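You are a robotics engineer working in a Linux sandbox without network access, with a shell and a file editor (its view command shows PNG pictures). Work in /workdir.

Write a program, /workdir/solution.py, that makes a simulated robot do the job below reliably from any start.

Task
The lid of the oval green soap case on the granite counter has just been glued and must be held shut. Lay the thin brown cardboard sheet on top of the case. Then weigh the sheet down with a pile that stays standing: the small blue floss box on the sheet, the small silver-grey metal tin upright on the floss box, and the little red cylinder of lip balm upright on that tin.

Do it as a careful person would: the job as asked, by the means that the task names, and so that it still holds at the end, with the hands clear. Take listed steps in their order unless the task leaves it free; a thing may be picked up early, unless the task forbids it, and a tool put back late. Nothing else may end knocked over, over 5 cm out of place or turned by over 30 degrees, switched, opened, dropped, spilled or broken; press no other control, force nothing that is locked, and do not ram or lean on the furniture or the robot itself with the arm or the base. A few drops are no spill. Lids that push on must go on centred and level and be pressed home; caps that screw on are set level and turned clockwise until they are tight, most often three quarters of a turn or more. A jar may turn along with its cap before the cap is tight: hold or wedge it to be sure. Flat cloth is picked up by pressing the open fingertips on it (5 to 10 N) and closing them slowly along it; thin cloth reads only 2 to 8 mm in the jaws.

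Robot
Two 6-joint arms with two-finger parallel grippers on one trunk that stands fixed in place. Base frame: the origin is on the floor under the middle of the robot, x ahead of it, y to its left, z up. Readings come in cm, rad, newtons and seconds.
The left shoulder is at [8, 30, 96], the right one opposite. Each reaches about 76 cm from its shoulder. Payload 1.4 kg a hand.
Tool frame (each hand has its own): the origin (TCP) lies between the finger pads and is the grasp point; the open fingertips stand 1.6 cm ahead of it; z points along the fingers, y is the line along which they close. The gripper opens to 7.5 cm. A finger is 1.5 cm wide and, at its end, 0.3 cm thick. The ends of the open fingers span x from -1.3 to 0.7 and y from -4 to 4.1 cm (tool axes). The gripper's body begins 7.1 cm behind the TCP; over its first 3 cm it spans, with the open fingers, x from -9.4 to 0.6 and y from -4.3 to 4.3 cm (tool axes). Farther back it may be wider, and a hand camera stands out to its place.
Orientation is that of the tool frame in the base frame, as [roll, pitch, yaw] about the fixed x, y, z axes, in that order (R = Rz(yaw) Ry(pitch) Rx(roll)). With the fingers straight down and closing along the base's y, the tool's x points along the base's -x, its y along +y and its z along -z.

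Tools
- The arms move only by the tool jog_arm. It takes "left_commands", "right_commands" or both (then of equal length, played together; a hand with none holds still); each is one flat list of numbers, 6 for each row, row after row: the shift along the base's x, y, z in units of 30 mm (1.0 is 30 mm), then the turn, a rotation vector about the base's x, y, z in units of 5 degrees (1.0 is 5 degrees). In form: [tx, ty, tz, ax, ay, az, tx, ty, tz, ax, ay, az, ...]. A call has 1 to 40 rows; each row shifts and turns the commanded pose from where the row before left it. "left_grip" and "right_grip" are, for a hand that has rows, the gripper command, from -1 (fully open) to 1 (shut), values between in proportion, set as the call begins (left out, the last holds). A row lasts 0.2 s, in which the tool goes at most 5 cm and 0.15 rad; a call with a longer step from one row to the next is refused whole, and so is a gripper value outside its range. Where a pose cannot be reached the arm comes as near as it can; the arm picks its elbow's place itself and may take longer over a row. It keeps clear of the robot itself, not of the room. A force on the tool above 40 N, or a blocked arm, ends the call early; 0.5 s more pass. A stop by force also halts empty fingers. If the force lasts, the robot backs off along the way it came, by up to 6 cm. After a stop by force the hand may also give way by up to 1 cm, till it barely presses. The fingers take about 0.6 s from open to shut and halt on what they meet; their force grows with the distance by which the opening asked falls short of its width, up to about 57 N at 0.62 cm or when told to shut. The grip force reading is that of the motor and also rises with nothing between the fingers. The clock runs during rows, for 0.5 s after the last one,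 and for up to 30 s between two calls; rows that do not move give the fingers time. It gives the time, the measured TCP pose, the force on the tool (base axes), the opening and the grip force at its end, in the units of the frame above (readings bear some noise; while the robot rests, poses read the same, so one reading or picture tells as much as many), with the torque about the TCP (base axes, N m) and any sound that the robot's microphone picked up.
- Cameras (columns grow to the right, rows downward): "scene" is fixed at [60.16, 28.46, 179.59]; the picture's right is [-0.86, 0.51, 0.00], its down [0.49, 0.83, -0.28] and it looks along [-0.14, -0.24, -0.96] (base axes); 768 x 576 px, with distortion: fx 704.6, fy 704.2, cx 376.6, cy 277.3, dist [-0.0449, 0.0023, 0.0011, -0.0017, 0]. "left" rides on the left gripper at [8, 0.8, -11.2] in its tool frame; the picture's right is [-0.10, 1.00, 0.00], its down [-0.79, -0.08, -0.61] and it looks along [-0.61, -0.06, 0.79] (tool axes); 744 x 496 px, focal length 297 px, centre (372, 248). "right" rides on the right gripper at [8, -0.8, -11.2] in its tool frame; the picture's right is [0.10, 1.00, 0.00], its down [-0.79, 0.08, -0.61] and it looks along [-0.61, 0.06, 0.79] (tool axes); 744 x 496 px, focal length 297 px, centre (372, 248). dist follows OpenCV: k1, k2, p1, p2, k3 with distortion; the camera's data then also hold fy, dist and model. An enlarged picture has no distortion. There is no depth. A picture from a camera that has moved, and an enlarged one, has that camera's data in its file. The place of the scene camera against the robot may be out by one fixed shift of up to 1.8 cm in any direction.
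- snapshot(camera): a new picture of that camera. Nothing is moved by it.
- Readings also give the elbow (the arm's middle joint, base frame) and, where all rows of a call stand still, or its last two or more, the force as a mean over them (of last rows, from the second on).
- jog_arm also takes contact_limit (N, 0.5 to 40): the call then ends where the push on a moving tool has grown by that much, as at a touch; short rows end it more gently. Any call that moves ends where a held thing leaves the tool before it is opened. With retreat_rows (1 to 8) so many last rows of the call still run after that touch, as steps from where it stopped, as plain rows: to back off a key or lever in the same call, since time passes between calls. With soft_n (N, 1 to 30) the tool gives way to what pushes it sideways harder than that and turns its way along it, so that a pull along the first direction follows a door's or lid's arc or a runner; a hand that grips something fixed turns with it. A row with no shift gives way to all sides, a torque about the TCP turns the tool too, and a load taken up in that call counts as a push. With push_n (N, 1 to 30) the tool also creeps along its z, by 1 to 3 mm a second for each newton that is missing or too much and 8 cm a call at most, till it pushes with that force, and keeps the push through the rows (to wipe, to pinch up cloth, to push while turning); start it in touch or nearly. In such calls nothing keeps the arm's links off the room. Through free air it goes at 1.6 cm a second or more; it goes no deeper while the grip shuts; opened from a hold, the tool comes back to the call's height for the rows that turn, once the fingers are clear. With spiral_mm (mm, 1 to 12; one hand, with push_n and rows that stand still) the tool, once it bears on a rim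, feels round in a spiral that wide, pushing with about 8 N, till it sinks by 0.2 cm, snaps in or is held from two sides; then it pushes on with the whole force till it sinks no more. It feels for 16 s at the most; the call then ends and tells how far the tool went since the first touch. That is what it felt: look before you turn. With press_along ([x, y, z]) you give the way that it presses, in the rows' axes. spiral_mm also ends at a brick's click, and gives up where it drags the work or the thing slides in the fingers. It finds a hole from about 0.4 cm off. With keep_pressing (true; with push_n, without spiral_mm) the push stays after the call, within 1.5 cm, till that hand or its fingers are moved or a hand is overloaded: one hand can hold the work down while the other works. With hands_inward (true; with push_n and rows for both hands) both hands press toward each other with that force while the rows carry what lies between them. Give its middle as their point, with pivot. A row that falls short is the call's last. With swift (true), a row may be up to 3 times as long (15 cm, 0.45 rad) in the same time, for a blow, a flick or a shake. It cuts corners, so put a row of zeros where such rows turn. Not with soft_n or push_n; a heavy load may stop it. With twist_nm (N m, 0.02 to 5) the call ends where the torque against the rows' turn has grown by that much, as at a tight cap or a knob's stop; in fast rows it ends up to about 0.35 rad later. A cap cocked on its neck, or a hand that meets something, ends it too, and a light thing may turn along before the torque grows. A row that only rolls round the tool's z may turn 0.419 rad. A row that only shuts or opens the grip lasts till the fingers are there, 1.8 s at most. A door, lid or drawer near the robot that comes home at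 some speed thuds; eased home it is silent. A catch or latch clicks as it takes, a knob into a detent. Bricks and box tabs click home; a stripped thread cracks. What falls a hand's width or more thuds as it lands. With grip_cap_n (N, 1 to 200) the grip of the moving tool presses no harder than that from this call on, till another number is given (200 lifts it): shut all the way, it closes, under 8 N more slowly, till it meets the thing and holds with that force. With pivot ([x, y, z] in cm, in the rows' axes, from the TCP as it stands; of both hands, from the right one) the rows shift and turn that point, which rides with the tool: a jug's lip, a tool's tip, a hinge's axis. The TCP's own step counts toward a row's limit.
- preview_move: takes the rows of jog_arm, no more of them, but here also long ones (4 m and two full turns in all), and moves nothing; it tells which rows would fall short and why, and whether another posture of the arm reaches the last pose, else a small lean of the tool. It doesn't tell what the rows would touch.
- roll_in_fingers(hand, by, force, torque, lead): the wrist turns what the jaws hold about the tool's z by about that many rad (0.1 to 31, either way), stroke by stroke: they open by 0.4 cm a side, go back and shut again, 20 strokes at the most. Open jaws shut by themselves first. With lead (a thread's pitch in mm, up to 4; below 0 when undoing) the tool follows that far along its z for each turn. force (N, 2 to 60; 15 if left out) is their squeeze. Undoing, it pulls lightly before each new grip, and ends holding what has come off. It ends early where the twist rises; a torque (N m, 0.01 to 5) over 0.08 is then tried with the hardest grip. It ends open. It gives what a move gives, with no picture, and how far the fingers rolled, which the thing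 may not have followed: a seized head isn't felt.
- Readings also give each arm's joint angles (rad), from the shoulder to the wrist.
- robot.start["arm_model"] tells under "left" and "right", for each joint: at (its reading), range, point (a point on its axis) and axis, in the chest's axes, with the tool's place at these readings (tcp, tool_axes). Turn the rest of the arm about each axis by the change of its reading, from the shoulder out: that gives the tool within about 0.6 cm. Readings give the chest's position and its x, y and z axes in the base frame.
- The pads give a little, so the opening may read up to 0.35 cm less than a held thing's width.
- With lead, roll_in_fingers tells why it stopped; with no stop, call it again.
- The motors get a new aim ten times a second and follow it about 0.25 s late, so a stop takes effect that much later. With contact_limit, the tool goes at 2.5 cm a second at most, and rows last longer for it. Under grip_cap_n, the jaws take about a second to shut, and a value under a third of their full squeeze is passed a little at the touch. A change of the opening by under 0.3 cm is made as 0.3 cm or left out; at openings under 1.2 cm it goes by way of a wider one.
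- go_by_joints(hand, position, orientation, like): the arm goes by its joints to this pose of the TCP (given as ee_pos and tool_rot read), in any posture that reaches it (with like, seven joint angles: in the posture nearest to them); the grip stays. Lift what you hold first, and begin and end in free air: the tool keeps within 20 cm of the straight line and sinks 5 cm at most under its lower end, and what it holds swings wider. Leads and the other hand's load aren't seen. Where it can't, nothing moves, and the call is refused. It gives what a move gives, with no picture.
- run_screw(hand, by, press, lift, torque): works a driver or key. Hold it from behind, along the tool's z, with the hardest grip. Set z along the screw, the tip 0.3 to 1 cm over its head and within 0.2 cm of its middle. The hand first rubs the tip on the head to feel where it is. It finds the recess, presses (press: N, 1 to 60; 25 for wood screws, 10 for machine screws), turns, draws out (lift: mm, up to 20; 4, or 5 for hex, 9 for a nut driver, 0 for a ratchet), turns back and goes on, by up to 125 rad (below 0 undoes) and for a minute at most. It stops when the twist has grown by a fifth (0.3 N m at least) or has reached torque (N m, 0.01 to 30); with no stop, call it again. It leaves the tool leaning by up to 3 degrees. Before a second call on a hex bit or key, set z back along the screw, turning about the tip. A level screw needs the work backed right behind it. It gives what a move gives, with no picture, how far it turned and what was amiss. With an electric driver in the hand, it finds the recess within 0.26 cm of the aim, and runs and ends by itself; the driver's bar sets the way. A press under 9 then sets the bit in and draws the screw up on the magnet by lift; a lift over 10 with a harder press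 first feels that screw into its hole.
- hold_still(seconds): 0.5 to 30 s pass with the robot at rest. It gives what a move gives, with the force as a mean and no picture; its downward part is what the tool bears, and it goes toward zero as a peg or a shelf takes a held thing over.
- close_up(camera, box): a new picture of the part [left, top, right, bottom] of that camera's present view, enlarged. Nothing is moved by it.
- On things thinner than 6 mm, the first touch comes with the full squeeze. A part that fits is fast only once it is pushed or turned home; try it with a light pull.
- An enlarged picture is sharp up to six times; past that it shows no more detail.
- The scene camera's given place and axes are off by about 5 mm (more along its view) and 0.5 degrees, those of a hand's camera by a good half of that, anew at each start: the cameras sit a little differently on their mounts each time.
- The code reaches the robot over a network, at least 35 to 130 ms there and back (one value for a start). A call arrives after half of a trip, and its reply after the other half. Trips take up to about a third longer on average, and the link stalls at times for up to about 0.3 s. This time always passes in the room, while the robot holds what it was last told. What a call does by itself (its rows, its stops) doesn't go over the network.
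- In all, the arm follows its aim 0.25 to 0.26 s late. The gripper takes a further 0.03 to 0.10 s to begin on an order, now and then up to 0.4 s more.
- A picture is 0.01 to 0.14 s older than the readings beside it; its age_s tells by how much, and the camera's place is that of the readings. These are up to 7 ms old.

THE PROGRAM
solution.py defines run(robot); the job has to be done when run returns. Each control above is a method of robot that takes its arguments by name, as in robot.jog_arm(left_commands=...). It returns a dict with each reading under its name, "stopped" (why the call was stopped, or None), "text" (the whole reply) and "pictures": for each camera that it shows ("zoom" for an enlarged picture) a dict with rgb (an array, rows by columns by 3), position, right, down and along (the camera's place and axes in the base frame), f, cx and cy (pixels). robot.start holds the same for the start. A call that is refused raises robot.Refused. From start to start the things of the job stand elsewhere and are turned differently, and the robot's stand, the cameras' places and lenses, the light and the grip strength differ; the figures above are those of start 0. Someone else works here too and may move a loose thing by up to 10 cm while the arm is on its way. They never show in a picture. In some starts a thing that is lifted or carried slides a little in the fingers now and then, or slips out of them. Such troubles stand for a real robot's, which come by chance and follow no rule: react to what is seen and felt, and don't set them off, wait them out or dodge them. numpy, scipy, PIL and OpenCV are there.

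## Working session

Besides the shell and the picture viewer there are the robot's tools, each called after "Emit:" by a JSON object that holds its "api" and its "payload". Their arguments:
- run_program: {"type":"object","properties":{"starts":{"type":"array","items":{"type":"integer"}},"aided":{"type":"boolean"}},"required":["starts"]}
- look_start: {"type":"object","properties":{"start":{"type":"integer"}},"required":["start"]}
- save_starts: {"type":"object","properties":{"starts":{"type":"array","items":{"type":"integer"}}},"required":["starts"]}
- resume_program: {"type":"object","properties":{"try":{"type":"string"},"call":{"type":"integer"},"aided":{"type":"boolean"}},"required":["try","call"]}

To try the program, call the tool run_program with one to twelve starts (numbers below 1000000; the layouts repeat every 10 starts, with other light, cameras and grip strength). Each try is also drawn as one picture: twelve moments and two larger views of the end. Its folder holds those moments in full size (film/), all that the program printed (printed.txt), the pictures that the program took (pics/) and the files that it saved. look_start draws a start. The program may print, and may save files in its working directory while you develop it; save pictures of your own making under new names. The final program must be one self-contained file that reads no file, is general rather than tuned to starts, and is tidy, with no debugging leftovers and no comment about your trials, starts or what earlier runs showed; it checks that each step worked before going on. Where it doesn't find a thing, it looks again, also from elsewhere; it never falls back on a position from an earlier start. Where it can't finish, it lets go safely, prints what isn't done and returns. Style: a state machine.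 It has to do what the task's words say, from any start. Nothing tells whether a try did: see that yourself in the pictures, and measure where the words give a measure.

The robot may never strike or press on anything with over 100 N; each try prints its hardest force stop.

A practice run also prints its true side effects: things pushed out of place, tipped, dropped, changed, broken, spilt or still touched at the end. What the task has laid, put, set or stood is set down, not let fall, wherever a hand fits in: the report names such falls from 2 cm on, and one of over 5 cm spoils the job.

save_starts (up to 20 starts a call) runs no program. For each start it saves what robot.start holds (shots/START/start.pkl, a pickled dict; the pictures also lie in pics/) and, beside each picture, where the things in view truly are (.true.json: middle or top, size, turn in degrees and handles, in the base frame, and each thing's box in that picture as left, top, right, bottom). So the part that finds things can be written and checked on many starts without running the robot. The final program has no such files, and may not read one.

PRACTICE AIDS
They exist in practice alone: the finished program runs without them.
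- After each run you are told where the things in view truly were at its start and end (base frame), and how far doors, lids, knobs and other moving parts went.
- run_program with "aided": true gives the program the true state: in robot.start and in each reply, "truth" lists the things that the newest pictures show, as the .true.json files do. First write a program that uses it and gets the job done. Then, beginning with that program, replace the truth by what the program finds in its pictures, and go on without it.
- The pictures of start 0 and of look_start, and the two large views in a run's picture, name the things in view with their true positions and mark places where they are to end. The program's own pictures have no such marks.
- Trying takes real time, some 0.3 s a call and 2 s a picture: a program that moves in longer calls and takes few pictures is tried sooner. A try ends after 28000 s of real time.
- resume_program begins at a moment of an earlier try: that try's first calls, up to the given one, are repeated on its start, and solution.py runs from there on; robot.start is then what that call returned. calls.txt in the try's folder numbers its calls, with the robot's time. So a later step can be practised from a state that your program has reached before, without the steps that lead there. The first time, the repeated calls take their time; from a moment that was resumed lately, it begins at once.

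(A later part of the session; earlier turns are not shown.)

```bash
cd /workdir && cat src/40_arm.py
```

```text
# ---------------------------------------------------------------- the arms

WIDEST = 7.5
BLADE = np.array([(0.45, 0, 1.55), (0.45, 0.15, 1.55), (-0.6, 0, 1.55), (-0.6, 0.15, 1.55),
                  (0.8, 0, -4.9), (0.8, 2, -4.9), (-5.5, 0, -4.9), (-1, 2, -4.9)])
FINGERS = {side: Thing("finger", Solid(BLADE * [1, side, 1]), is_dark) for side in (1, -1)}
ROOTS = {side: block((-9.4, 0.7), (0, 2.4 * side), (-7.1, -4.9)) for side in (1, -1)}
RAIL = block((-9.4, 0.8), (-4.3, 4.3), (-9, -5))
MOTOR = Solid(lathe(1, 1, [(3, -9), (3.6, -15), (4.2, -18), (4.2, -27)], 8).corners - [4.45, 0, 0])
STALK = block((-1.5, 7.6), (-1.2, 1.2), (-12.4, -11.6))
CAMERA = block((-1, 1), (-1, 1), (-2, 0))
CUBE = block((-1, 1), (-1, 1), (-1, 1)).corners


def gripper(opening):
    """The (solid, pose) pairs of a gripper in its tool frame; the two blades come first."""
    jaws = {side: standing((0, side * opening / 2, 0)) for side in (1, -1)}
    return ([(FINGERS[side].solid, jaw) for side, jaw in jaws.items()]
            + [(ROOTS[side], jaw) for side, jaw in jaws.items()] + [(RAIL, ORIGIN)])


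def span(twists):
    """Length of twists, a turn counting as the way of a point 25 cm from its axis."""
    return np.linalg.norm(twists * [1, 1, 1, 25, 25, 25], axis=-1)


class Chain:
    """An arm's kinematics, and a Kalman filter for how far its tool truly is from where the motors tell."""

    # The causes of that error: shift, turn and scale of the map, offsets of the joints, shift and turn of the tool.
    SPREADS = np.repeat([2.0, 0.5 * DEG, 0.004, 3 * DEG, 0.4, 2 * DEG], [3, 3, 1, 6, 3, 3])
    SCATTER = np.diag(np.repeat([0.1, 0.2 * DEG], 3) ** 2)

    def __init__(self, model, chest):
        self.joints = np.any(model["axis"], axis=1)
        self.zero = np.array(model["at"])[self.joints]
        self.low, self.high = (np.array(model["range"])[self.joints] + [0.03, -0.03]).T
        self.points = np.array(model["point"])[self.joints] + chest
        self.axes = np.array(model["axis"])[self.joints]
        self.axes /= np.linalg.norm(self.axes, axis=1, keepdims=True)
        self.tool = Pose(model["tcp"] + chest, Rotation.from_matrix(np.transpose(model["tool_axes"])).as_matrix())
        upper, fore = np.diff(self.points[1:4], axis=0)
        self.low[2] = self.zero[2] - np.arccos(upper @ fore / np.linalg.norm(upper) / np.linalg.norm(fore)) + 0.3
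        self.errors, self.doubts = np.zeros(len(self.SPREADS)), np.diag(self.SPREADS ** 2)

    def nominal(self, postures):
        """Tool poses as the motors tell them, their Jacobians, and the places of the joints."""
        frame, pivots, axes = ORIGIN, [], []
        for point, axis, angles in zip(self.points, self.axes, (postures - self.zero).T):
            turn = rotation(np.multiply.outer(angles, axis))
            frame = frame @ Pose(point - turn @ point, turn)
            pivots.append(frame(point))
            axes.append(frame.R @ axis)
        tool, pivots, axes = frame @ self.tool, np.stack(pivots, -2), np.stack(axes, -2)
        return tool, np.concatenate([np.cross(axes, tool.p[..., None, :] - pivots), axes], -1).swapaxes(-1, -2), pivots

    def causes(self, tool, jacobian):
        """The twist of the tool that each cause of error brings about."""
        arms = tool.p - self.tool.p
        in_tool, scale = np.zeros_like(jacobian), np.zeros_like(jacobian[..., :1])
        in_tool[..., :3, :3] = in_tool[..., 3:, 3:] = tool.R
        scale[..., :3, 0] = arms
        return np.concatenate([lever(arms), scale, jacobian, in_tool], -1)

    def forward(self, postures):
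        tool, jacobian, _ = self.nominal(postures)
        return tool.twisted(self.causes(tool, jacobian) @ self.errors)

    def facing(self, poses):
        """Postures that face an array of poses, from which to solve for them."""
        postures = np.tile([0.0, 0.3, 1.7, 0.3, np.pi / 2, 0.0], (len(poses.p), 1))
        postures[:, 0] = self.axes[0, 2] * heading(poses.p - self.points[0])
        return postures

    def solve(self, poses, seed):
        """Postures for an array of poses, and how far each keeps from the joints' limits (-1: out of reach)."""
        weights = np.array([0.05, 0.05, 0.05, 1, 1, 1])
        postures = np.broadcast_to(seed, (len(poses.p), 6))
        for _ in range(30):
            tool, jacobian, _ = self.nominal(postures)
            miss = tool.twisted(self.causes(tool, jacobian) @ self.errors).twist_to(poses) * weights
            if np.abs(miss).max() < 2e-4:
                break
            jacobian = jacobian * weights[:, None]
            across = jacobian.swapaxes(1, 2)
            step = (across @ np.linalg.solve(jacobian @ across + 1e-3 * np.eye(6), miss[..., None]))[..., 0]
            step /= np.maximum(1, np.abs(step).max(1, keepdims=True) / 0.5)
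            postures = np.clip(postures + step, self.low, self.high)
        slack = np.minimum(postures - self.low, self.high - postures).min(1)
        return postures, np.where(np.abs(miss).max(1) < 3e-3, slack, -1.0)

    def doubt(self, postures):
        """Uncertainty of the true tool pose, as a span."""
        causes = self.causes(*self.nominal(postures)[:2])
        return span(np.sqrt(np.einsum("...ij,jk,...ik->...i", causes, self.doubts, causes)))

    def learn(self, posture, error, covariance):
        """Take in a measured error, unless it is at odds with the earlier ones."""
        causes = self.causes(*self.nominal(posture)[:2])
        surprise = error - causes @ self.errors
        trust = np.linalg.inv(causes @ self.doubts @ causes.T + covariance + self.SCATTER)
        if surprise @ trust @ surprise > 60:
            return False
        gain = self.doubts @ causes.T @ trust
        self.errors = self.errors + gain @ surprise
        self.doubts = self.doubts - gain @ causes @ self.doubts
        return True


class Arm(Chain):
    """One arm of the robot with its gripper and camera."""

    FRICTION = np.array([0.15, 0.62, 0.45, 0.35, 0.21, 0.21]) * DEG

    def __init__(self, robot, side):
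        super().__init__(robot.start["arm_model"][side], np.array(robot.start["chest position"]))
        self.robot, self.side = robot, side
        self.shoulder = self.points[0]
        self.read(robot.start)
        self.stated_mount = self.mount = self.reading.inverse() @ View(robot.start["pictures"][side]).pose
        self.aim, self.lead, self.load = self.posture, np.zeros(6), None
        self.mishaps = []

    def read(self, reply):
        self.posture = np.array(reply[f"{self.side}_joint angles"])[self.joints]
        axes = Rotation.from_euler("xyz", reply[f"{self.side}_tool_rot"]).as_matrix()
        self.reading = Pose(np.array(reply[f"{self.side}_ee_pos"]), axes)
        self.opening = reply[f"{self.side}_grip_width"]

    @property
    def pose(self):
        return self.reading.twisted(self.causes(*self.nominal(self.posture)[:2]) @ self.errors)

    def parts(self, opening):
        return gripper(opening) + [(MOTOR, ORIGIN), (STALK, ORIGIN), (CAMERA, self.mount)]

    def skin(self, opening, load=None):
        """Points on the hand and on a (thing, pose) in it, and the distance that each is to keep from all else."""
        points = np.concatenate([pose(solid.skin) for solid, pose in self.parts(opening)])
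        margins = np.where(points[:, 2] > -0.5, 0.4, 0.8)
        if load:
            points = np.r_[points, load[1](load[0].solid.skin)]
        return points, np.r_[margins, np.full(len(points) - len(margins), 0.5)]

    @property
    def empty(self):
        return self.load is None or self.opening < 0.5 * min(self.load[0].size) - 0.1

    def held(self):
        return [(self.load[0].solid, self.pose @ self.load[1])] if self.load else []

    def jaws(self):
        """What hides things from the hand's own camera."""
        tool = self.pose
        return [(solid, tool @ pose) for solid, pose in gripper(self.opening)]

    def bulk(self):
        """What hides things from the scene camera."""
        tool, pivots = self.pose, self.nominal(self.posture)[2]
        links = [Solid(np.r_[a + 4.5 * CUBE, b + 4.5 * CUBE]) for a, b in zip(pivots[1:4], pivots[2:5])]
        return [(solid, tool @ pose) for solid, pose in self.parts(self.opening)] + [(link, ORIGIN) for link in links]

    # ---- moving

    def jog(self, aims, **options):
        """Give the joints one aim after the other."""
        for first in range(0, len(aims), 39):
            part = aims[first:first + 39]
            tools = self.nominal(np.r_[[self.aim], part, part[-1:]])[0]
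            rows = tools.at(np.s_[:-1]).twist_to(tools.at(np.s_[1:])) / np.repeat([3, 5 * DEG], 3)
            reply = self.robot.jog_arm(**{f"{self.side}_commands": rows.ravel().tolist()}, **options)
            self.read(reply)
            self.aim = part[-1]
            if reply["stopped"] or "out of reach" in reply["text"]:
                self.aim, self.lead = self.posture, np.zeros(6)
                if "left the tool" in reply["text"]:
                    self.load = None
                raise Trouble(f"the {self.side} arm was stopped: {reply['stopped'] or 'out of reach'}")

    def trace(self, postures, step):
        """Postures along straight lines through the given ones, at most `step` apart and closer at both ends."""
        fine = np.concatenate([np.linspace(a, b, 12) for a, b in zip(postures, postures[1:])])
        tools = self.nominal(fine)[0]
        way = np.r_[0, np.cumsum(span(tools.at(np.s_[:-1]).twist_to(tools.at(np.s_[1:]))) + 1e-9)]
        count = np.arange(2 + int(way[-1] / step + min(2.0, way[-1] / step)))
        marks = np.r_[0, np.cumsum(np.minimum(3, 1 + np.minimum(count, count[::-1])))]
        return np.array([np.interp(marks * way[-1] / marks[-1], way, angles) for angles in fine.T]).T

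    def follow(self, postures, step):
        """Go through postures, with each joint's aim ahead by as much as friction holds the joint back.

        The shoulder's friction grows with the stretch of the arm; FRICTION holds for half a metre.
        """
        stretch = np.hypot(*(self.forward(postures[-1]).p - self.shoulder)[:2])
        aims, friction = [self.aim], self.FRICTION * [1, stretch / 50, 1, 1, 1, 1]
        for change in np.diff(self.trace(postures, step), axis=0):
            lead = np.clip(self.lead + 6 * change, -friction, friction)
            aims.append(np.clip(aims[-1] + change + lead - self.lead, self.low - 0.03, self.high + 0.03))
            self.lead = lead
        self.jog(np.array(aims[1:]))

    def slide(self, twist, step=0.6):
        """Move the tool in a straight line."""
        shares = np.linspace(0, 1, 2 + int(span(twist) / 2))
        poses = self.forward(self.posture).twisted(np.outer(shares, twist))
        self.follow(self.solve(poses, self.posture)[0], step)

    def settle(self, goal, tolerance=0.2):
        """Slide to a pose and take up what the soft joints leave of the way."""
        for _ in range(5):
            twist = self.pose.twist_to(goal)
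            if np.abs(twist[:3]).max() < tolerance and np.abs(twist[3:]).max() < 0.1 * tolerance:
                return
            self.slide(twist)
        if np.linalg.norm(goal.p - self.pose.p) > tolerance + 0.6:
            raise Trouble(f"the {self.side} hand is held up")

    def lower(self, goal):
        """Sink to a pose, or till the tool stays behind because it is borne, and leave no push. Whether it is borne."""
        shortfall, unpressed = 0.0, (self.aim, self.lead)
        for _ in range(8):
            twist, height = self.pose.twist_to(goal), self.pose.p[2]
            if -twist[2] < (0.45 if shortfall else 0.2) or shortfall > 0.8:
                break
            steer, sink = 0.6 * (twist[2] < -0.6), min(1.2, 0.08 - 0.6 * twist[2])
            self.slide(np.r_[steer * twist[:2], -sink, steer * twist[3:]], 0.3)
            sunk = height - self.pose.p[2]
            if sunk < 0.4 * sink:
                shortfall += sink - sunk
            else:
                shortfall, unpressed = 0.0, (self.aim, self.lead)
        if shortfall:
            aim, self.lead = unpressed
            self.jog(aim[None])
        return shortfall > 0.8

    def open(self, opening=WIDEST):
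        self.jog(self.aim[None], **{f"{self.side}_grip": float(np.clip(1 - 2 * opening / WIDEST, -1, 1))})

    def shut(self, force):
        self.jog(np.tile(self.aim, (6, 1)), grip_cap_n=force, **{f"{self.side}_grip": 1.0})

    # ---- seeing

    def look(self):
        view = View(self.robot.snapshot(camera=self.side)["pictures"][self.side])
        self.reading = view.pose @ self.stated_mount.inverse()
        view.pose = self.pose @ self.mount
        return view

    def find_fingers(self):
        """Correct the camera's place on the hand by where it sees the open fingers."""
        views = [View(self.robot.start["pictures"][self.side]), self.look()]
        for view in views:
            view.pose = self.stated_mount
        fingers = [(FINGERS[side], standing((0, side * WIDEST / 2, 0))) for side in (1, -1)]
        fit = fit_outline(fingers, views, freedom([0.3] * 3, [0.005] * 3), gripper(WIDEST)[2:])
        if fit.edge > 0.35:
            self.mount = fingers[0][1] @ fit.pose.inverse() @ self.stated_mount

    def locate(self, view, counter, blockers):
        """Learn from the granite in a view that was just taken where the hand truly is."""
        searches = (60, 12, 4) if self.doubt(self.posture) > 2 else (24, 6) if self.doubt(self.posture) > 0.6 else (10, 4)
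        placed = counter.place_camera(view, blockers + self.jaws() + self.held(), searches)
        if placed is None:
            return False
        camera, covariance = placed
        tool = camera @ self.mount.inverse()
        carry = lever(tool.p - camera.p)
        learnt = self.learn(self.posture, self.reading.twist_to(tool), carry @ covariance @ carry.T)
        view.pose = self.pose @ self.mount
        return learnt
```

```bash
cd /workdir && cat src/50_planning.py
```

```text
# ---------------------------------------------------------------- planning

STANDOFF = 7.0
HOVER = 3.5
JUT = 2.8
CRAMPED = -1.8


class Room:
    """The counter, the robot's base, and the poses of the things that rest on the counter or on the pile."""

    PLINTH = block((-8, 17), (-42, 42), (78, 85.5))
    CLUTTER_HEIGHT = 20.0

    def __init__(self, counter):
        self.counter, self.base, self.poses = counter, np.zeros(3), {}

    def solids(self, without=()):
        return [(thing.solid, pose) for thing, pose in self.poses.items() if thing not in without]

    def from_things(self, points, without=(), far=6.0):
        out = np.full(points.shape[:-1], far)
        for solid, pose in self.solids(without):
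            near = np.linalg.norm(points - pose(solid.middle), axis=-1) < solid.radius + far
            out[near] = np.minimum(out[near], solid.distance(pose.inverse()(points[near])))
        return out

    def from_furniture(self, points):
        counter = self.counter
        wall = np.maximum(counter.left - points[..., 1], counter.front - 5 - points[..., 0])
        clutter = np.maximum(counter.from_clutter(points), points[..., 2] - counter.z - self.CLUTTER_HEIGHT)
        slab = counter.slab.distance(counter.corner.inverse()(points))
        return np.minimum.reduce([wall, clutter, slab, self.PLINTH.distance(points - self.base)])

    def clearance(self, tools, skin, without=()):
        """The room that each point of a hand has to spare at each of an array of tool poses."""
        points, margins = tools(skin[0]), skin[1]
        return np.minimum(self.from_things(points, without), self.from_furniture(points)) - margins

    def having(self, thing, pose):
        """The room as it would be with a thing at another pose, or without it."""
        other = copy.copy(self)
        other.poses = {key: value for key, value in {**self.poses, thing: pose}.items() if value is not None}
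        return other

    def top_of(self, thing):
        return self.poses[thing](thing.size[2] * UP)

    def bears(self, support):
        """Whether something rests on a thing."""
        feet = np.array([np.r_[pose(thing.solid.middle)[:2], pose(thing.solid.corners)[:, 2].min() - 0.2]
                         for thing, pose in self.poses.items()])
        return np.any(support.solid.distance(self.poses[support].inverse()(feet)) < 0.1 * (feet[:, 2] > self.counter.z))

    def flattened(self, pose):
        return standing(np.r_[pose.p[:2], self.counter.z], heading(pose.R[:, 0]))

    def leaning(self, pose):
        """The pose of a sheet that lies at about `pose` with a part of it on the case."""
        flat = self.flattened(pose)
        props = (flat.inverse() @ self.poses[CASE])(CASE.solid.corners)
        props = props[np.all(np.abs(props[:, :2]) < SHEET.size[:2] / 2, axis=1)]
        planes = Solid(np.r_[props, SHEET.solid.corners * [1, 1, 0], [-UP]]).planes
        plane = max(planes[planes[:, 2] > 0.1], key=lambda plane: plane[3] / plane[2])
        return flat @ Pose(-plane[3] / plane[2] * UP, rotation(np.cross(UP, plane[:3])))

    def stacked(self):
        """How many things of the pile, from the case up, stand as they should."""
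        for count, (support, thing) in enumerate(zip(PILE, PILE[1:]), 1):
            if support not in self.poses or thing not in self.poses or self.poses[thing].tilt > 0.1:
                return count
            offset = self.poses[thing].p - self.top_of(support)
            if np.hypot(*offset[:2]) > min(1.6, support.size[0] / 4) or abs(offset[2]) > 0.5:
                return count
        return len(PILE)

    def spots(self, thing):
        """Places, close together, at which a thing may have come to rest: on the counter or on another thing."""
        spots = [self.counter.spots()]
        for support, pose in self.poses.items():
            if pose.tilt < 0.1:
                xs, ys = combinations(*(np.arange(1.3 - half, half - 1.2, 0.6) for half in support.size[:2] / 2))
                spots.append(pose(np.c_[xs, ys, np.full(len(xs), support.size[2])]))
        spots = np.concatenate(spots)
        cluttered = (self.counter.from_clutter(spots) < 0.2 + 0.4 * min(thing.size)) & (thing in self.counter.identified)
        return spots[(self.from_things(spots + 0.25 * UP) > 0) & ~cluttered]

    def free_spots(self, thing, count):
        """Places on the counter at which a thing could stand by itself within easy reach, the best first."""
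        counter, spots = self.counter, self.counter.spots()
        radius = np.hypot(*thing.size[:2]) / 2
        from_edge = np.minimum.reduce([spots[:, 0] - counter.front, spots[:, 1] - counter.right,
                                       counter.from_basin(spots)]) - radius
        from_others = np.minimum.reduce([self.from_things(spots + 2 * UP, [thing], 15.0), counter.left - spots[:, 1],
                                         counter.from_clutter(spots) - 1]) - radius
        merits = (np.minimum(from_others, 7) + np.minimum(from_edge, 2) - 0.3 * (spots[:, 0] - counter.front)
                  + 0.2 * np.minimum(np.linalg.norm(spots - self.poses.get(CASE, ORIGIN).p, axis=1), 25))
        out = []
        for k in np.argsort(-merits):
            if min(from_edge[k], from_others[k]) > 0.7 and all(np.linalg.norm(spots[k] - spot) > 3 for spot in out):
                out.append(spots[k])
        return out[:count]


def route(arm, room, goal, wanted=2.5):
    """Postures by which an arm gets to a goal posture, well clear of everything and with its load kept low."""
    skin = arm.skin(arm.opening, arm.load)
    ends = arm.forward(np.array([arm.posture, goal]))
    spare = room.clearance(ends, skin).min(1)
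    lifts, backs = combinations((0, 2, 4, 7, 10, 14), (0, 4, 9))
    layers = [arm.posture[None]]
    for share in (0, 0.5, 1):
        seed = arm.posture + share * (goal - arm.posture)
        place = ends.p[0] + share * (ends.p[1] - ends.p[0])
        places = place + np.outer(lifts, UP) - np.outer(backs, level(heading(place - arm.shoulder)))
        layers.append(arm.solve(Pose(places, np.tile(arm.forward(seed).R, (len(places), 1, 1))), seed)[0])
    layers.append(goal[None])

    def effort(before, after):
        i, j = combinations(range(len(before)), range(len(after)))
        start, stop = arm.forward(before).at(i), arm.forward(after).at(j)
        cost = span(start.twist_to(stop))
        if arm.load:
            counter, way = room.counter, np.linspace(start.p, stop.p, 5)
            exposed = ~counter.on_top(way, 2.0) | (counter.from_basin(way) < 3.0)
            cost *= 1 + (0.1 * (way[..., 2] - counter.z) + 2.0 * exposed).mean(0)
        return cost.reshape(len(before), -1)

    @cache
    def risk(layer, i, j):
        before, after = layers[layer][i], layers[layer + 1][j]
        length = span(arm.forward(before).twist_to(arm.forward(after)))
        tools = arm.forward(np.linspace(before, after, 2 + int(length / 1.5)))
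        away = np.linalg.norm(tools.p[:, None] - ends.p, axis=-1)
        clear = room.clearance(tools, skin).min(1)
        if np.any(clear < np.minimum(0, (spare - 0.1 + 0.1 * away).min(1))):
            return np.inf
        return 15 * length * np.maximum(np.minimum(wanted, (spare + 0.4 * away).min(1)) - clear, 0).mean()

    efforts = [effort(before, after) for before, after in zip(layers, layers[1:])]
    totals = efforts[0][0, :, None, None] + efforts[1][:, :, None] + efforts[2] + efforts[3][:, 0]
    best, chosen = np.inf, None
    for flat in np.argsort(totals, axis=None):
        cost, nodes = totals.flat[flat], (0, *np.unravel_index(flat, totals.shape), 0)
        if cost > best - 2:
            break
        for layer in (0, 3, 1, 2):
            cost += risk(layer, nodes[layer], nodes[layer + 1]) if cost < best else 0
        if cost < best:
            best, chosen = cost, nodes
    if chosen is None:
        raise Trouble(f"the {arm.side} arm has no clear way")
    return np.array([layer[k] for layer, k in zip(layers, chosen)])


def backed(tools, share=1.0):
    return tools.shifted(-share * STANDOFF * tools.R[..., 2])


def opening_for(thing):
    return 5.0 if thing is SHEET else min(WIDEST, thing.size[0] + 2.4)


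def holds(thing, toppled):
    """Tool poses in a thing's frame by which to hold it, in arrays that come to the same once it is held."""
    if thing is SHEET:
        half_x, half_y, half_z = thing.size / 2
        edges = [((x, -half_y, half_z), 90 * DEG) for x in (-7.5, -5, 0, 5, 7.5)] + [((-half_x, 0, half_z), 0.0)]
        ends, backs = combinations((0, np.pi), (0.0, 0.3, 0.6))
        for (place, inward), skew, roll in product(edges, (-20, -10, 0, 10, 20), (-90, 90)):
            tools = aimed(place - np.outer(backs, level(inward)), inward + skew * DEG + 0 * ends, 90 * DEG, roll * DEG)
            yield standing((0, 0, 0), ends) @ tools
    else:
        yaws = np.arange(0, 360, 10 if thing.round else 90) * DEG
        pitches = np.arange(60, 101, 5) if toppled else np.arange(20, 86, 5)
        ends = (ORIGIN, thing.flip) if toppled else (ORIGIN,)
        for (height, back), pitch, end in product(thing.grips, pitches * DEG, ends):
            back = max(back, 2.3 - thing.size[0] / 2) if toppled else back
            yield end @ aimed(height * UP - back * level(yaws), yaws, pitch)


def seated(thing, seat):
    """How a thing sits in the tool once the fingers have shut on it: in their middle, a flat one square to them.

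    Of its two ends, the one that is easier to set down counts as its foot.
    """
    axis = seat.R[:, 2]
    if thing is SHEET:
        seat = ORIGIN.twisted(np.r_[0, 0, 0, np.cross(axis, (0, np.sign(axis[1]), 0))]) @ seat
    elif axis @ (1, 0, 0.5) > 0:
        seat = seat @ thing.flip
    return seat.shifted((0, -seat(thing.solid.middle)[1], 0))


def leaned(poses, yaws, lean, rise):
    """Poses tipped down toward `yaws` and raised."""
    return poses.twisted(np.c_[np.outer(rise, UP), np.cross(UP, level(yaws)) * lean[:, None]])


def rate(arm, room, thing, tools):
    """How well an arm can come to each tool pose, work the fingers there and leave; minus infinity: not at all.

    Poses that are like one at which something went wrong count for less.
    """
    merits = np.full(len(tools.p), -np.inf)
    skin = arm.skin(opening_for(thing))
    tips = skin[0][:, 2] > -0.5
    ahead = tools.R[..., 2] + tools.R[..., 0] * tools.R[:, 2, 2:]
    askew = 1 - np.cos(heading(tools.p - arm.shoulder) - heading(ahead))
    live = np.nonzero(askew < 1.2)[0]
    clear = np.full((len(live), len(tips)), np.inf)
    for share in (0, 1, 0.6, 0.3):
        clear = np.minimum(clear, room.clearance(backed(tools.at(live), share), skin, [thing]))
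        free = (clear.min(1) > -0.4) & (clear[:, tips].min(1) > -0.1)
        live, clear = live[free], clear[free]
        if not len(live):
            return merits
    tools = tools.at(live)
    postures, slack = arm.solve(tools, arm.facing(tools))
    for other in (backed(tools), tools.shifted(2 * UP)):
        slack = np.minimum(slack, arm.solve(other, postures)[1] + 0.05)
    strain = (0.5 * np.exp(-clear[:, tips].min(1) / 0.4) + np.exp(-clear[:, ~tips].min(1) / 0.7)
              + 4 * np.maximum(-clear.min(1), 0) + np.exp(-np.abs(slack) / 0.2) + 0.3 * askew[live]
              + sum(np.exp(-span(tools.twist_to(mishap)) / 5) for mishap in arm.mishaps))
    merits[live] = np.where(slack > 0.02, -strain, -np.inf)
    return merits


def best_pick(arm, room, thing, group):
    """Merit and tool pose of the best way to take up a thing by one of a group of holds, and how it will sit."""
    k, lean = combinations(range(len(group.p)), np.array([3, 6, 9, 12, 15] if thing is SHEET else [0]) * DEG)
    tools = room.poses[thing] @ group.at(k)
    tools = leaned(tools, heading(tools.R[..., 2]), lean, np.minimum(10 * lean, 0.9))
    beyond = np.maximum(np.abs(group.p[k]) - thing.solid.corners.max(0), 0).sum(1)
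    merits = rate(arm, room, thing, tools) - 4 * lean - (lean > 13 * DEG) - beyond
    best = merits.argmax()
    return merits[best], tools.at(best), seated(thing, group.at(k[best]).inverse())


def best_place(arm, room, thing, spot, seat, rest=ORIGIN):
    """Merit and pose of the best way for a thing, which sits in the tool at `seat`, to touch down on a spot."""
    if thing is SHEET:
        leans, edge, price = (3, 6, 9, 12), 3.5 if spot[2] > room.counter.z + 1 else 7.0, 4
    else:
        leans, edge, price = (0, -5, 5, -10, 10), thing.size[0] / 2, 8
    swing, lean = combinations(np.arange(-50, 51, 10) * DEG, np.array(leans) * DEG)
    yaws = heading(spot - arm.shoulder) + swing
    goals = standing(spot, yaws - heading((rest @ seat.inverse()).R[:, 2]))
    goals = leaned(goals, yaws, lean, edge * np.abs(np.sin(lean))) @ rest
    merits = rate(arm, room, thing, goals @ seat.inverse()) - price * np.abs(lean)
    merits[room.from_things(goals(thing.solid.skin) + 0.5 * UP, [thing]).min(1) < 0] = -np.inf
    return merits.max(), goals.at(merits.argmax())


# A thing is taken with the tool at `pick`, sits in it at `seat`, and touches down on its `spot` in the pose `goal`.
Plan = namedtuple("Plan", "merit arm thing pick seat goal spot")
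NO_PLAN = Plan(-np.inf, *[None] * 6)


def plan_move(arms, room, thing, spot):
    """The best plan to bring a thing to a spot."""
    best = NO_PLAN
    for arm, group in product(arms, list(holds(thing, room.poses[thing].tilt > 1))):
        merit, pick, seat = best_pick(arm, room, thing, group)
        if thing is not SHEET:
            hold = seat.inverse()
            merit -= 0.6 * abs(130 * DEG - hold.tilt) + 0.2 * np.hypot(*hold.p[:2]) + hold.p[2] / thing.size[2] - 0.6
        if merit > best.merit:
            place_merit, goal = best_place(arm, room, thing, spot, seat)
            if merit + place_merit > best.merit:
                best = Plan(merit + place_merit, arm, thing, pick, seat, goal, spot)
    return best


def best_drag(arm, room, goal):
    """A plan, without a spot, to set the fingertips on the sheet and draw it over the counter into the pose `goal`."""
    pose = room.poses[SHEET]
    xs, ys, swings, pitches = combinations((-5, 0, 5), (-2.5, 0, 2.5), np.arange(-40, 41, 20), (25, 40))
    touches = pose(np.c_[xs, ys, np.full(len(xs), SHEET.size[2])])
    tools = aimed(touches, heading(touches - arm.shoulder) + swings * DEG, pitches * DEG)
    tools = tools.shifted(1.2 * UP - BLADE[0, 2] * tools.R[..., 2])
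    seats = tools.inverse() @ room.flattened(pose)
    tips = np.array([(0, side * opening_for(SHEET) / 2, BLADE[0, 2]) for side in (1, -1)])
    on_sheet = np.all(np.abs(seats.inverse()(tips)[..., :2]) < SHEET.size[:2] / 2 - 1, axis=(1, 2))
    on_counter = room.counter.on_top((goal @ seats.inverse())(tips), 1.2).all(1)
    merits = (rate(arm, room, SHEET, tools) + rate(arm, room, SHEET, goal @ seats.inverse())
              - 0.1 * np.hypot(xs, ys) - 0.5 * (touches[:, 2] - room.counter.z))
    merits[~(on_sheet & on_counter)] = -np.inf
    best = merits.argmax()
    return Plan(merits[best], arm, SHEET, tools.at(best), seats.at(best), goal, None)


def plan_drag(arms, room, spot):
    """A plan to make the sheet jut out over the counter's front edge, from where a hand can bring it to a spot."""
    flat, goals = room.flattened(room.poses[SHEET]), []
    turns = round(heading(flat.R[:, 0]) / (90 * DEG))
    for aside in (0, -2, 2, -4.5, 4.5, -8, 8):
        place = room.counter.front + SHEET.size[turns % 2] / 2 - JUT, flat.p[1] + aside, room.counter.z
        goal = standing(place, turns * 90 * DEG)
        way = flat.twisted(np.outer(np.linspace(0, 1, 12), flat.twist_to(goal)))
        clear = room.from_things(way(SHEET.solid.skin) + UP, [SHEET]).min(1)
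        if clear.min() > min(clear[0], 0) - 0.4 and clear[-1] > 0 and place[1] > room.counter.right + 6:
            goals.append((np.minimum(clear, 1.5).mean() + min(clear[-1], 1.5) - 0.2 * abs(aside), goal))
    for _, goal in sorted(goals, key=lambda pair: -pair[0])[:3]:
        drag = max((best_drag(arm, room, goal) for arm in arms), key=lambda plan: plan.merit)
        merit = 0.3 * drag.merit + plan_move(arms, room.having(SHEET, goal), SHEET, spot).merit - 0.5
        if merit > -np.inf:
            return drag._replace(merit=merit)
    return NO_PLAN


def plan_fetch(arms, room, thing, spot):
    """The best plan to bring a thing to a spot or, for a sheet that is hard to get hold of, to drag it first."""
    plans = [plan_move(arms, room, thing, spot)]
    if thing is SHEET and plans[0].merit < -3.5:
        plans.append(plan_drag(arms, room, spot))
    return max(plans, key=lambda plan: plan.merit)


def plan_step(arms, room, thing, spot, movable, cramped):
    """A plan to fetch a thing or, if that is too cramped, to set one of the `movable` things aside first."""
    chosen = NO_PLAN if room.bears(thing) else plan_fetch(arms, room, thing, spot)
    best = chosen.merit
    for mover in movable if best <= cramped else ():
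        without = room if mover is thing else room.having(mover, None)
        if room.bears(mover) or without.bears(thing):
            continue
        if mover is thing or plan_fetch(arms, without, thing, spot).merit > best + 0.6:
            for aside in room.free_spots(mover, 8):
                first = plan_move(arms, room, mover, aside)
                if 0.5 * first.merit - 0.6 > best:
                    second = plan_fetch(arms, room.having(mover, first.goal), thing, spot)
                    if 0.5 * first.merit + second.merit - 0.4 > best:
                        best, chosen = 0.5 * first.merit + second.merit - 0.4, first
    return chosen


def plan_landing(plan, room, spots):
    """A plan renewed for the load as it sits: upright on one of the spots, else aside, if need be as it hangs."""
    arm, (thing, seat) = plan.arm, plan.arm.load
    asides = room.free_spots(thing, 8)
    as_it_hangs = thing.resting((arm.pose @ seat).R)
    for rest, spot in [*product([ORIGIN], spots + asides), *product([as_it_hangs], asides)]:
        merit, goal = best_place(arm, room, thing, spot, seat, rest)
        if merit > -np.inf:
            return plan._replace(seat=seat, goal=goal, spot=spot)
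    raise Trouble(f"there is no place for the {thing.name}")


def lift_off(arm, room):
    """The shift that lifts a load and takes it away from whatever stands close by."""
    points, margins = arm.skin(arm.opening, arm.load)
    shifts = np.r_[[(0, 0, 0)], 1.5 * level(np.arange(8) * 45 * DEG)] + 2 * UP
    way = arm.pose(points) + np.multiply.outer((0.3, 0.6, 1.0), shifts)[:, :, None]
    clear = np.minimum(room.from_things(way) - margins, 1.0).min(-1).sum(0)
    crowded = (room.from_furniture(way[-1]) - margins).min(-1) < 0
    return shifts[np.argmax(clear - 5 * crowded - 0.2 * np.linalg.norm(shifts, axis=1))]
```

```bash
cd /workdir && head -c 29000 src/60_job.py
```

```text
# ---------------------------------------------------------------- the scene camera

class Overhead:
    """The scene camera: whole pictures, close-ups, and the search for things in them."""

    def __init__(self, robot, arms):
        self.robot, self.arms = robot, arms
        self.whole = View(robot.start["pictures"]["scene"])

    def look(self):
        self.whole = View(self.robot.snapshot(camera="scene")["pictures"]["scene"])
        return self.whole

    def zoom(self, low, high):
        """A close-up that takes in the pixels from `low` to `high`."""
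        size = np.array(self.whole.size)
        box = size * np.clip(np.max((high - low + 16) / size), 0.4, 1)
        corner = np.clip((low + high - box) / 2, 0, size - box)
        return View(self.robot.close_up(camera="scene", box=np.r_[corner, corner + box].astype(int).tolist())
                    ["pictures"]["zoom"])

    def close_up(self, thing, pose):
        pixels = self.whole.project(pose(thing.solid.corners))
        return self.zoom(pixels.min(0) - 10, pixels.max(0) + 10)

    def blockers(self, room, thing):
        return room.solids([thing]) + [part for arm in self.arms for part in arm.bulk() + arm.held()]

    def glance(self, room, thing):
        """The fit, in the last whole picture, of a thing at its known place."""
        return fit_resting(self.whole, thing, room.poses[thing], self.blockers(room, thing))

    def check(self, room, thing):
        """The fit, in a new close-up, of a thing at its known place."""
        pose = room.poses[thing]
        return fit_resting(self.close_up(thing, pose), thing, pose, self.blockers(room, thing))

    def search(self, room, thing, rise=0.0):
        """The pose of a thing, wherever and however it rests, or None."""
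        blockers, view, found = self.blockers(room, thing), None, []
        for rough in search(self.whole, thing, room.spots(thing), blockers)[:5]:
            if view is None or not view.shows(view.project(rough.pose(thing.solid.corners))).all():
                if found:
                    continue
                view = self.close_up(thing, rough.pose)
            fits = [fit_resting(view, thing, rough.pose, blockers, rise)]
            for _ in range(2 if thing is SHEET and CASE in room.poses else 0):
                fits.append(fit_resting(view, thing, room.leaning(fits[-1].pose), blockers))
            found += [fit for fit in fits if fit.good]
        return max(found, key=lambda fit: likeness(view, thing, fit)).pose if found else None

    def map_room(self):
        """Map the counter from close-ups. Its height follows from how large the sheet looks."""
        room = Room(Counter([self.look()], COUNTER_HEIGHT, (28, -25), (100, 70)))
        sheet = self.search(room, SHEET, rise=1.5)
        if sheet is None:
            raise Trouble("the cardboard sheet is not to be seen")
        rough = room.counter
        xs, ys = combinations((rough.front, rough.front + 40), (rough.right, rough.left))
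        pixels = self.whole.project(np.c_[xs, ys, np.full(4, rough.z)])
        low, high = np.maximum(pixels.min(0), 0), np.minimum(pixels.max(0), self.whole.size)
        half = (high - low) / 2
        tiles = [self.zoom(low + half * k, low + half * k + half) for k in np.array([(0, 0), (0, 1), (1, 0), (1, 1)])]
        room = Room(Counter([self.whole] + tiles, sheet.p[2], (rough.front - 10, rough.right - 10), (100, 70)))
        room.poses[SHEET] = sheet
        room.counter.fit_edges(self.whole, room.poses.items())
        return room


# ---------------------------------------------------------------- the job

COUNTER_HEIGHT = 86.0
SQUEEZE = 16.0
PRESS = 1.5
MOST_SEARCHES = 2
MOST_SETBACKS = 12
MOST_STEPS = 200


def slid(seat, other, tolerance):
    change = seat.twist_to(other)
    return np.linalg.norm(change[:3]) > tolerance or np.linalg.norm(change[3:]) > 6 * DEG


class State(Enum):
    UNFOLD = auto()
    MAP = auto()
    CALIBRATE = auto()
    SURVEY = auto()
    SEARCH = auto()
    PLAN = auto()
    REACH = auto()
    DRAG = auto()
    GRASP = auto()
    CARRY = auto()
    ALIGN = auto()
    SET_DOWN = auto()
    RELEASE = auto()
    RECOVER = auto()
    GIVE_UP = auto()
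    DONE = auto()


class Job:
    """The state machine. Each state is the method of that name, which returns the next state or raises Trouble."""

    def __init__(self, robot):
        self.robot = robot
        self.arms = [Arm(robot, side) for side in ("left", "right")]
        self.overhead = Overhead(robot, self.arms)
        self.room = self.source = self.landing = None
        self.task, self.restart = NO_PLAN, State.UNFOLD
        self.screened = set()
        self.steps = self.setbacks = self.detours = self.vain_searches = 0

    def run(self):
        state = State.UNFOLD
        while state is not State.DONE:
            self.steps += 1
            if self.steps > MOST_STEPS or self.setbacks == MOST_SETBACKS:
                state = State.GIVE_UP
            try:
                state = getattr(self, state.name.lower())()
            except (Trouble, self.robot.Refused) as trouble:
                print(f"{state.name}: {trouble}")
                self.setbacks += 1
                state = State.RECOVER

    # ---- moving

    def way_to(self, arm, goal, exact=True):
        """Postures that bring the tool through free air to a pose, or, if that need not be exact, near it."""
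        postures, slack = arm.solve(goal.at(None), arm.facing(goal.at(None)))
        if exact and slack[0] < 0:
            raise Trouble(f"the {arm.side} arm can't reach there")
        return route(arm, self.room, postures[0])

    def haul(self, goal):
        """Take the load to a tool pose, with a look after each short leg. Stop early if it has slid."""
        arm, seat = self.task.arm, self.task.arm.load[1]
        way = arm.trace(self.way_to(arm, goal, exact=False), 1.0)
        for leg in np.array_split(way[1:], 1 + len(way) // 13):
            arm.follow(np.r_[[arm.posture], leg], 1.5)
            self.watch(self.check_load())
            if slid(seat, arm.load[1], 0.5):
                return False
        return True

    def rest_posture(self, arm):
        rest = aimed([arm.shoulder * [1, 1, 0] + (18, 0, COUNTER_HEIGHT + 16)], [0.0], 30 * DEG)
        return arm.solve(rest, arm.facing(rest))[0][0]

    def parked(self, arm):
        return np.abs(arm.posture - self.rest_posture(arm)).max() < 0.2

    def park(self, arm):
        """Take an empty hand away, by a wide berth while the place of something isn't known."""
        if not arm.load and not self.parked(arm):
            arm.follow(route(arm, self.room, self.rest_posture(arm), 6.0 if self.missing() else 2.5), 2.5)

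    def lookouts(self, arm):
        """Postures, high over the counter's front, from which a hand's camera sees much of the granite."""
        counter, side = self.room.counter, np.sign(arm.shoulder[1])
        xs, ys, swings, pitches, rolls = combinations((-6, 0, 6), (4, 12, 20, 30, 40), (-20, 0, 20), (35, 55),
                                                      (-40, 0, 40, 90 * side))
        places = np.c_[counter.front + xs, counter.right + ys, np.full(len(xs), counter.z + 17)]
        tools = aimed(places, heading(places - arm.shoulder) + swings * DEG, pitches * DEG, rolls * DEG)
        postures, slack = arm.solve(tools, arm.facing(tools))
        clear = self.room.clearance(tools, arm.skin(WIDEST)).min(1)
        granite = counter.grid(25)[counter.granite[::25, ::25] > 0]
        seen = (tools @ arm.mount).inverse()(granite)
        x, y, depth = np.moveaxis(seen, -1, 0)
        shown = ((np.abs(x) < 1.1 * depth) & (-y < 0.75 * depth) & (y < 0.1 * depth) & (depth < 45)).sum(1)
        return postures[(slack > 0.15) & (clear > 4.5) & (shown > 50)]

    def look_from(self, arm, posture):
        arm.follow(route(arm, self.room, posture, wanted=4.5), 2.5)
        return self.look(arm)

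    # ---- seeing

    def look(self, arm):
        """A picture from a hand, whose true pose is learnt from it where it shows the granite."""
        view = arm.look()
        arm.locate(view, self.room.counter, self.room.solids())
        return view

    def missing(self):
        held = [arm.load[0] for arm in self.arms if arm.load]
        return [thing for thing in PILE if thing not in self.room.poses and thing not in held]

    def note(self, thing, pose):
        """Take down where a thing is, or that this isn't known."""
        self.room = self.room.having(thing, pose)
        if pose and thing not in self.room.counter.identified:
            self.room.counter.identify(self.overhead.whole, thing, pose)

    def find_things(self):
        """Check the known places from the top down, and search for whatever isn't there.

        The sheet is searched for at once, since it may cover the case.
        """
        self.overhead.look()
        self.screened.clear()
        for thing in reversed(PILE):
            if thing in self.room.poses and not self.room.bears(thing):
                fit = self.overhead.check(self.room, thing)
                if fit.good or fit.visible > 0.5:
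                    self.note(thing, fit.pose if fit.good else None)
            if thing is SHEET and thing in self.missing():
                self.note(thing, self.overhead.search(self.room, thing))
        for thing in self.missing():
            self.note(thing, self.overhead.search(self.room, thing))

    def blockers(self, arm, view, things=()):
        """What may hide things from a hand's camera."""
        counter = self.room.counter
        edge = [(counter.slab, counter.corner)] if view.pose.p[2] < counter.z + 0.5 else []
        return self.room.solids(things) + arm.jaws() + edge

    def sight(self, arm, view, things):
        """Fit a group of resting things in a hand's view; the fit is that of the first."""
        group = [(thing, self.room.poses[thing]) for thing in things]
        thing, pose = group[0]
        free = freedom((0.4, 0.4, 0.2), (0, 0, 0.03 * (len(things) == 1 and thing.shows_yaw(pose))))
        return fit_outline(group, [view], free, self.blockers(arm, view, things) + arm.held())

    def watch(self, view):
        """The things' fits in the working hand's view and from above, after making sure that none has been moved."""
        self.overhead.look()
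        fits = {thing: (self.sight(self.task.arm, view, [thing]), self.overhead.glance(self.room, thing))
                for thing in self.room.poses}
        for thing in fits.keys() - self.screened:
            if any(fit.gone for fit in fits[thing]) and not any(fit.good for fit in fits[thing]):
                raise Trouble(f"the {thing.name} is no longer where it was")
        return fits

    def aim(self):
        """Correct the planned grip by where the hand's camera sees the thing. Whether any camera sees it."""
        thing = self.task.thing
        near, above = self.watch(self.look(self.task.arm))[thing]
        if near.good and thing is not SHEET:
            self.task = self.task._replace(pick=near.pose @ self.room.poses[thing].inverse() @ self.task.pick)
            self.room.poses[thing] = near.pose
        return near.good or above.good

    def check_load(self):
        """A view from the working hand, by which is seen how its load sits in the fingers by now."""
        arm = self.task.arm
        view, (thing, seat), tool = self.look(arm), arm.load, arm.pose
        if arm.empty:
            raise Trouble(f"the {thing.name} is not in the fingers")
        if thing is SHEET:
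            blockers = [part for other in self.arms for part in other.bulk()]
            fit = fit_load(self.overhead.close_up(thing, tool @ seat), thing, tool, seat, blockers)
        else:
            fit = fit_load(view, thing, tool, seat, self.blockers(arm, view))
        if fit.good:
            arm.load = thing, tool.inverse() @ fit.pose
        return view

    def on_pile(self):
        return self.task.spot[2] > self.room.counter.z + 1

    def target(self):
        """The tool pose, by a new look at the load and the pile, at which the load just rests on its spot."""
        arm, goal = self.task.arm, self.task.goal
        view = self.check_load()
        self.watch(view)
        if self.on_pile() and self.task.thing is not SHEET:
            pile = PILE[:PILE.index(self.task.thing)][:-3:-1]
            fit = self.sight(arm, view, pile)
            if fit.good:
                goal = goal.shifted(fit.pose.p - self.room.poses[pile[0]].p)
        return goal @ arm.load[1].inverse()

    # ---- states

    def unfold(self):
        """Take the arms out of the scene camera's way."""
        for arm in self.arms:
            if arm.pose.p[2] < COUNTER_HEIGHT + 8:
                arm.slide(np.array([-3, 0, 9.5, 0, -10 * DEG, 0]), 2.0)
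            arm.follow(np.array([arm.posture, self.rest_posture(arm)]), 2.5)
            arm.find_fingers()
        self.restart = State.MAP
        return State.MAP

    def map(self):
        self.room = self.overhead.map_room()
        self.note(SHEET, self.room.poses[SHEET])
        self.find_things()
        self.restart = State.CALIBRATE
        return State.CALIBRATE

    def calibrate(self):
        """Look at the granite from wherever a hand's true pose is least known, till it is known everywhere."""
        for arm in self.arms:
            postures = self.lookouts(arm)
            for _ in range(min(9, len(postures) - 1)):
                doubts = arm.doubt(postures)
                if doubts.max() < 0.42:
                    break
                k = np.argmax(doubts + 10 * (np.abs(postures[:, 5]) < 0.5) * (doubts > 2))
                self.look_from(arm, postures[k])
                postures = np.delete(postures, k, 0)
            self.park(arm)
            if not len(postures) or np.median(arm.doubt(postures)) > 0.6:
                raise Trouble(f"the {arm.side} hand can't tell where it is")
        self.room.base = np.mean([arm.errors[:3] for arm in self.arms], axis=0)
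        self.restart = State.SURVEY
        return State.SURVEY

    def survey(self):
        for arm in self.arms:
            self.park(arm)
        self.find_things()
        return State.SEARCH if self.missing() else State.PLAN

    def search(self):
        """Put back any load, and look with the hands' cameras for what the scene camera doesn't show."""
        if any(arm.load for arm in self.arms):
            self.task = self.task._replace(spot=self.source)
            return State.CARRY
        for arm in self.arms:
            for posture in np.random.default_rng(self.steps).permutation(self.lookouts(arm))[:3]:
                view = self.look_from(arm, posture)
                for thing in self.missing():
                    fits = search(view, thing, self.room.spots(thing), self.blockers(arm, view))
                    if fits and fits[0].good:
                        self.note(thing, fits[0].pose)
                        self.screened.add(thing)
                if not self.missing():
                    self.park(arm)
                    return State.PLAN
            self.park(arm)
        print("Not to be seen:", ", ".join(thing.name for thing in self.missing()))
        self.vain_searches += 1
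        return State.SURVEY if self.vain_searches < MOST_SEARCHES else State.GIVE_UP

    def plan(self):
        stacked = self.room.stacked()
        if stacked == len(PILE):
            return State.DONE
        thing, spot = PILE[stacked], self.room.top_of(PILE[stacked - 1])
        if any(arm.load for arm in self.arms):
            self.task = self.task._replace(spot=spot if thing is self.task.thing else self.source)
            return State.CARRY
        cramped = CRAMPED if thing is not SHEET and self.detours < 3 else -np.inf
        self.task = plan_step(self.arms, self.room, thing, spot, PILE[max(stacked, 2):], cramped)
        if self.task is NO_PLAN:
            raise Trouble(f"no hand can bring the {thing.name} to the pile")
        return State.REACH

    def reach(self):
        """Come before the thing with open fingers, and aim them by the hand's camera."""
        arm = self.task.arm
        arm.open(opening_for(self.task.thing))
        high = backed(self.task.pick)
        high = high.shifted(UP * max(0, self.room.counter.z + 11 - high.p[2]))
        arm.follow(self.way_to(arm, high, exact=False), 2.5)
        seen = self.aim()
        arm.follow(self.way_to(arm, backed(self.task.pick)), 2.0)
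        seen |= self.aim()
        arm.settle(backed(self.task.pick, 0.55), 0.25)
        if not self.aim() and not seen:
            raise Trouble(f"no camera shows the {self.task.thing.name}")
        arm.settle(self.task.pick)
        return State.DRAG if self.task.spot is None else State.GRASP

    def drag(self):
        """Press the fingertips lightly on the sheet and draw it to the counter's edge."""
        arm = self.task.arm
        self.aim()
        if not arm.lower(self.task.pick.shifted(-4 * UP)):
            raise Trouble("the fingertips don't meet the cardboard sheet")
        way = arm.pose.twist_to(self.task.goal @ self.task.seat.inverse())
        arm.slide(np.r_[-PRESS * UP, 0, 0, 0], 0.3)
        arm.slide(way * [1, 1, 0, 0, 0, 1])
        arm.slide(np.r_[PRESS * UP, 0, 0, 0], 0.3)
        arm.settle(arm.pose.shifted(HOVER * UP), 0.6)
        self.note(SHEET, self.task.goal)
        return State.SURVEY

    def grasp(self):
        arm, thing = self.task.arm, self.task.thing
        self.aim()
        arm.settle(self.task.pick)
        arm.shut(SQUEEZE)
        pose = self.room.poses.pop(thing)
        arm.load = thing, seated(thing, arm.pose.inverse() @ pose)
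        self.source = pose(thing.solid.middle) * [1, 1, 0] + self.room.counter.z * UP
        arm.settle(arm.pose.shifted(lift_off(arm, self.room)), 0.6)
        self.check_load()
        return State.CARRY

    def carry(self):
        """Bring the load, as it sits in the fingers by now, over its spot."""
        self.task = plan_landing(self.task, self.room, [self.task.spot])
        arrived = self.haul((self.task.goal @ self.task.seat.inverse()).shifted(HOVER * UP))
        return State.ALIGN if arrived else State.CARRY

    def align(self):
        """Bring the load level and close over its spot."""
        arm = self.task.arm
        for height in (1.6, 1.0, 1.0, 1.0, 1.0):
            self.landing = self.target()
            if slid(self.task.seat, arm.load[1], 2.0):
                return State.CARRY
            miss = arm.pose.twist_to(self.landing)
            if np.hypot(*miss[:2]) < 0.3 and np.hypot(*miss[3:5]) < 2.5 * DEG and miss[2] > -1.9:
                break
            arm.settle(self.landing.shifted(height * UP), 0.25)
        return State.SET_DOWN

    def set_down(self):
        """Lower the load till it is seen to touch, or is felt to and is seen to be close."""
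        arm = self.task.arm
        for _ in range(2):
            borne = arm.lower(self.landing)
            self.landing = self.target()
            miss = arm.pose.twist_to(self.landing)
            if np.hypot(*miss[:2]) > 0.8 or np.hypot(*miss[3:5]) > 8 * DEG:
                break
            if miss[2] > (-1.0 if borne else -0.45):
                return State.RELEASE
        raise Trouble(f"the {self.task.thing.name} has not come down on its spot")

    def release(self):
        arm = self.task.arm
        thing, seat = arm.load
        pose = arm.pose @ seat
        arm.open(arm.opening + 0.8)
        arm.open(opening_for(thing))
        arm.load = None
        self.note(thing, standing(self.task.spot, heading(pose.R[:, 0])) if pose.tilt < 0.3 else pose)
        self.detours += not self.on_pile()
        arm.slide(arm.pose.twist_to(backed(arm.pose)))
        self.look(arm)
        return State.SURVEY

    def recover(self):
        """Back away from whatever went wrong. A load waits over the place that it came from."""
        task, arm = self.task, self.task.arm
        if not arm or self.parked(arm):
            return self.restart
        if arm.empty:
            arm.load = None
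            arm.mishaps.append(task.pick)
            arm.open(opening_for(task.thing))
            arm.slide(np.r_[UP - 0.7 * STANDOFF * arm.pose.R[:, 2], 0, 0, 0])
            self.find_things()
        else:
            arm.mishaps.append(task.goal @ task.seat.inverse())
            with suppress(Trouble):
                arm.settle(arm.pose.shifted(2 * UP), 0.6)
            self.find_things()
            self.haul(task.pick.shifted(HOVER * UP))
        return self.restart

    def give_up(self):
        """Set down what is held, take the hands away and tell what isn't done."""
        for arm in self.arms if self.room else ():
            with suppress(Trouble, self.robot.Refused):
                if not arm.empty:
                    self.task = self.task._replace(spot=self.source)
                    self.carry()
                    arm.lower(self.task.goal @ arm.load[1].inverse())
                    self.release()
                self.park(arm)
        print("Not on the pile:", ", ".join(thing.name for thing in PILE[self.room.stacked() if self.room else 1:]))
        return State.DONE


def run(robot):
    Job(robot).run()
```

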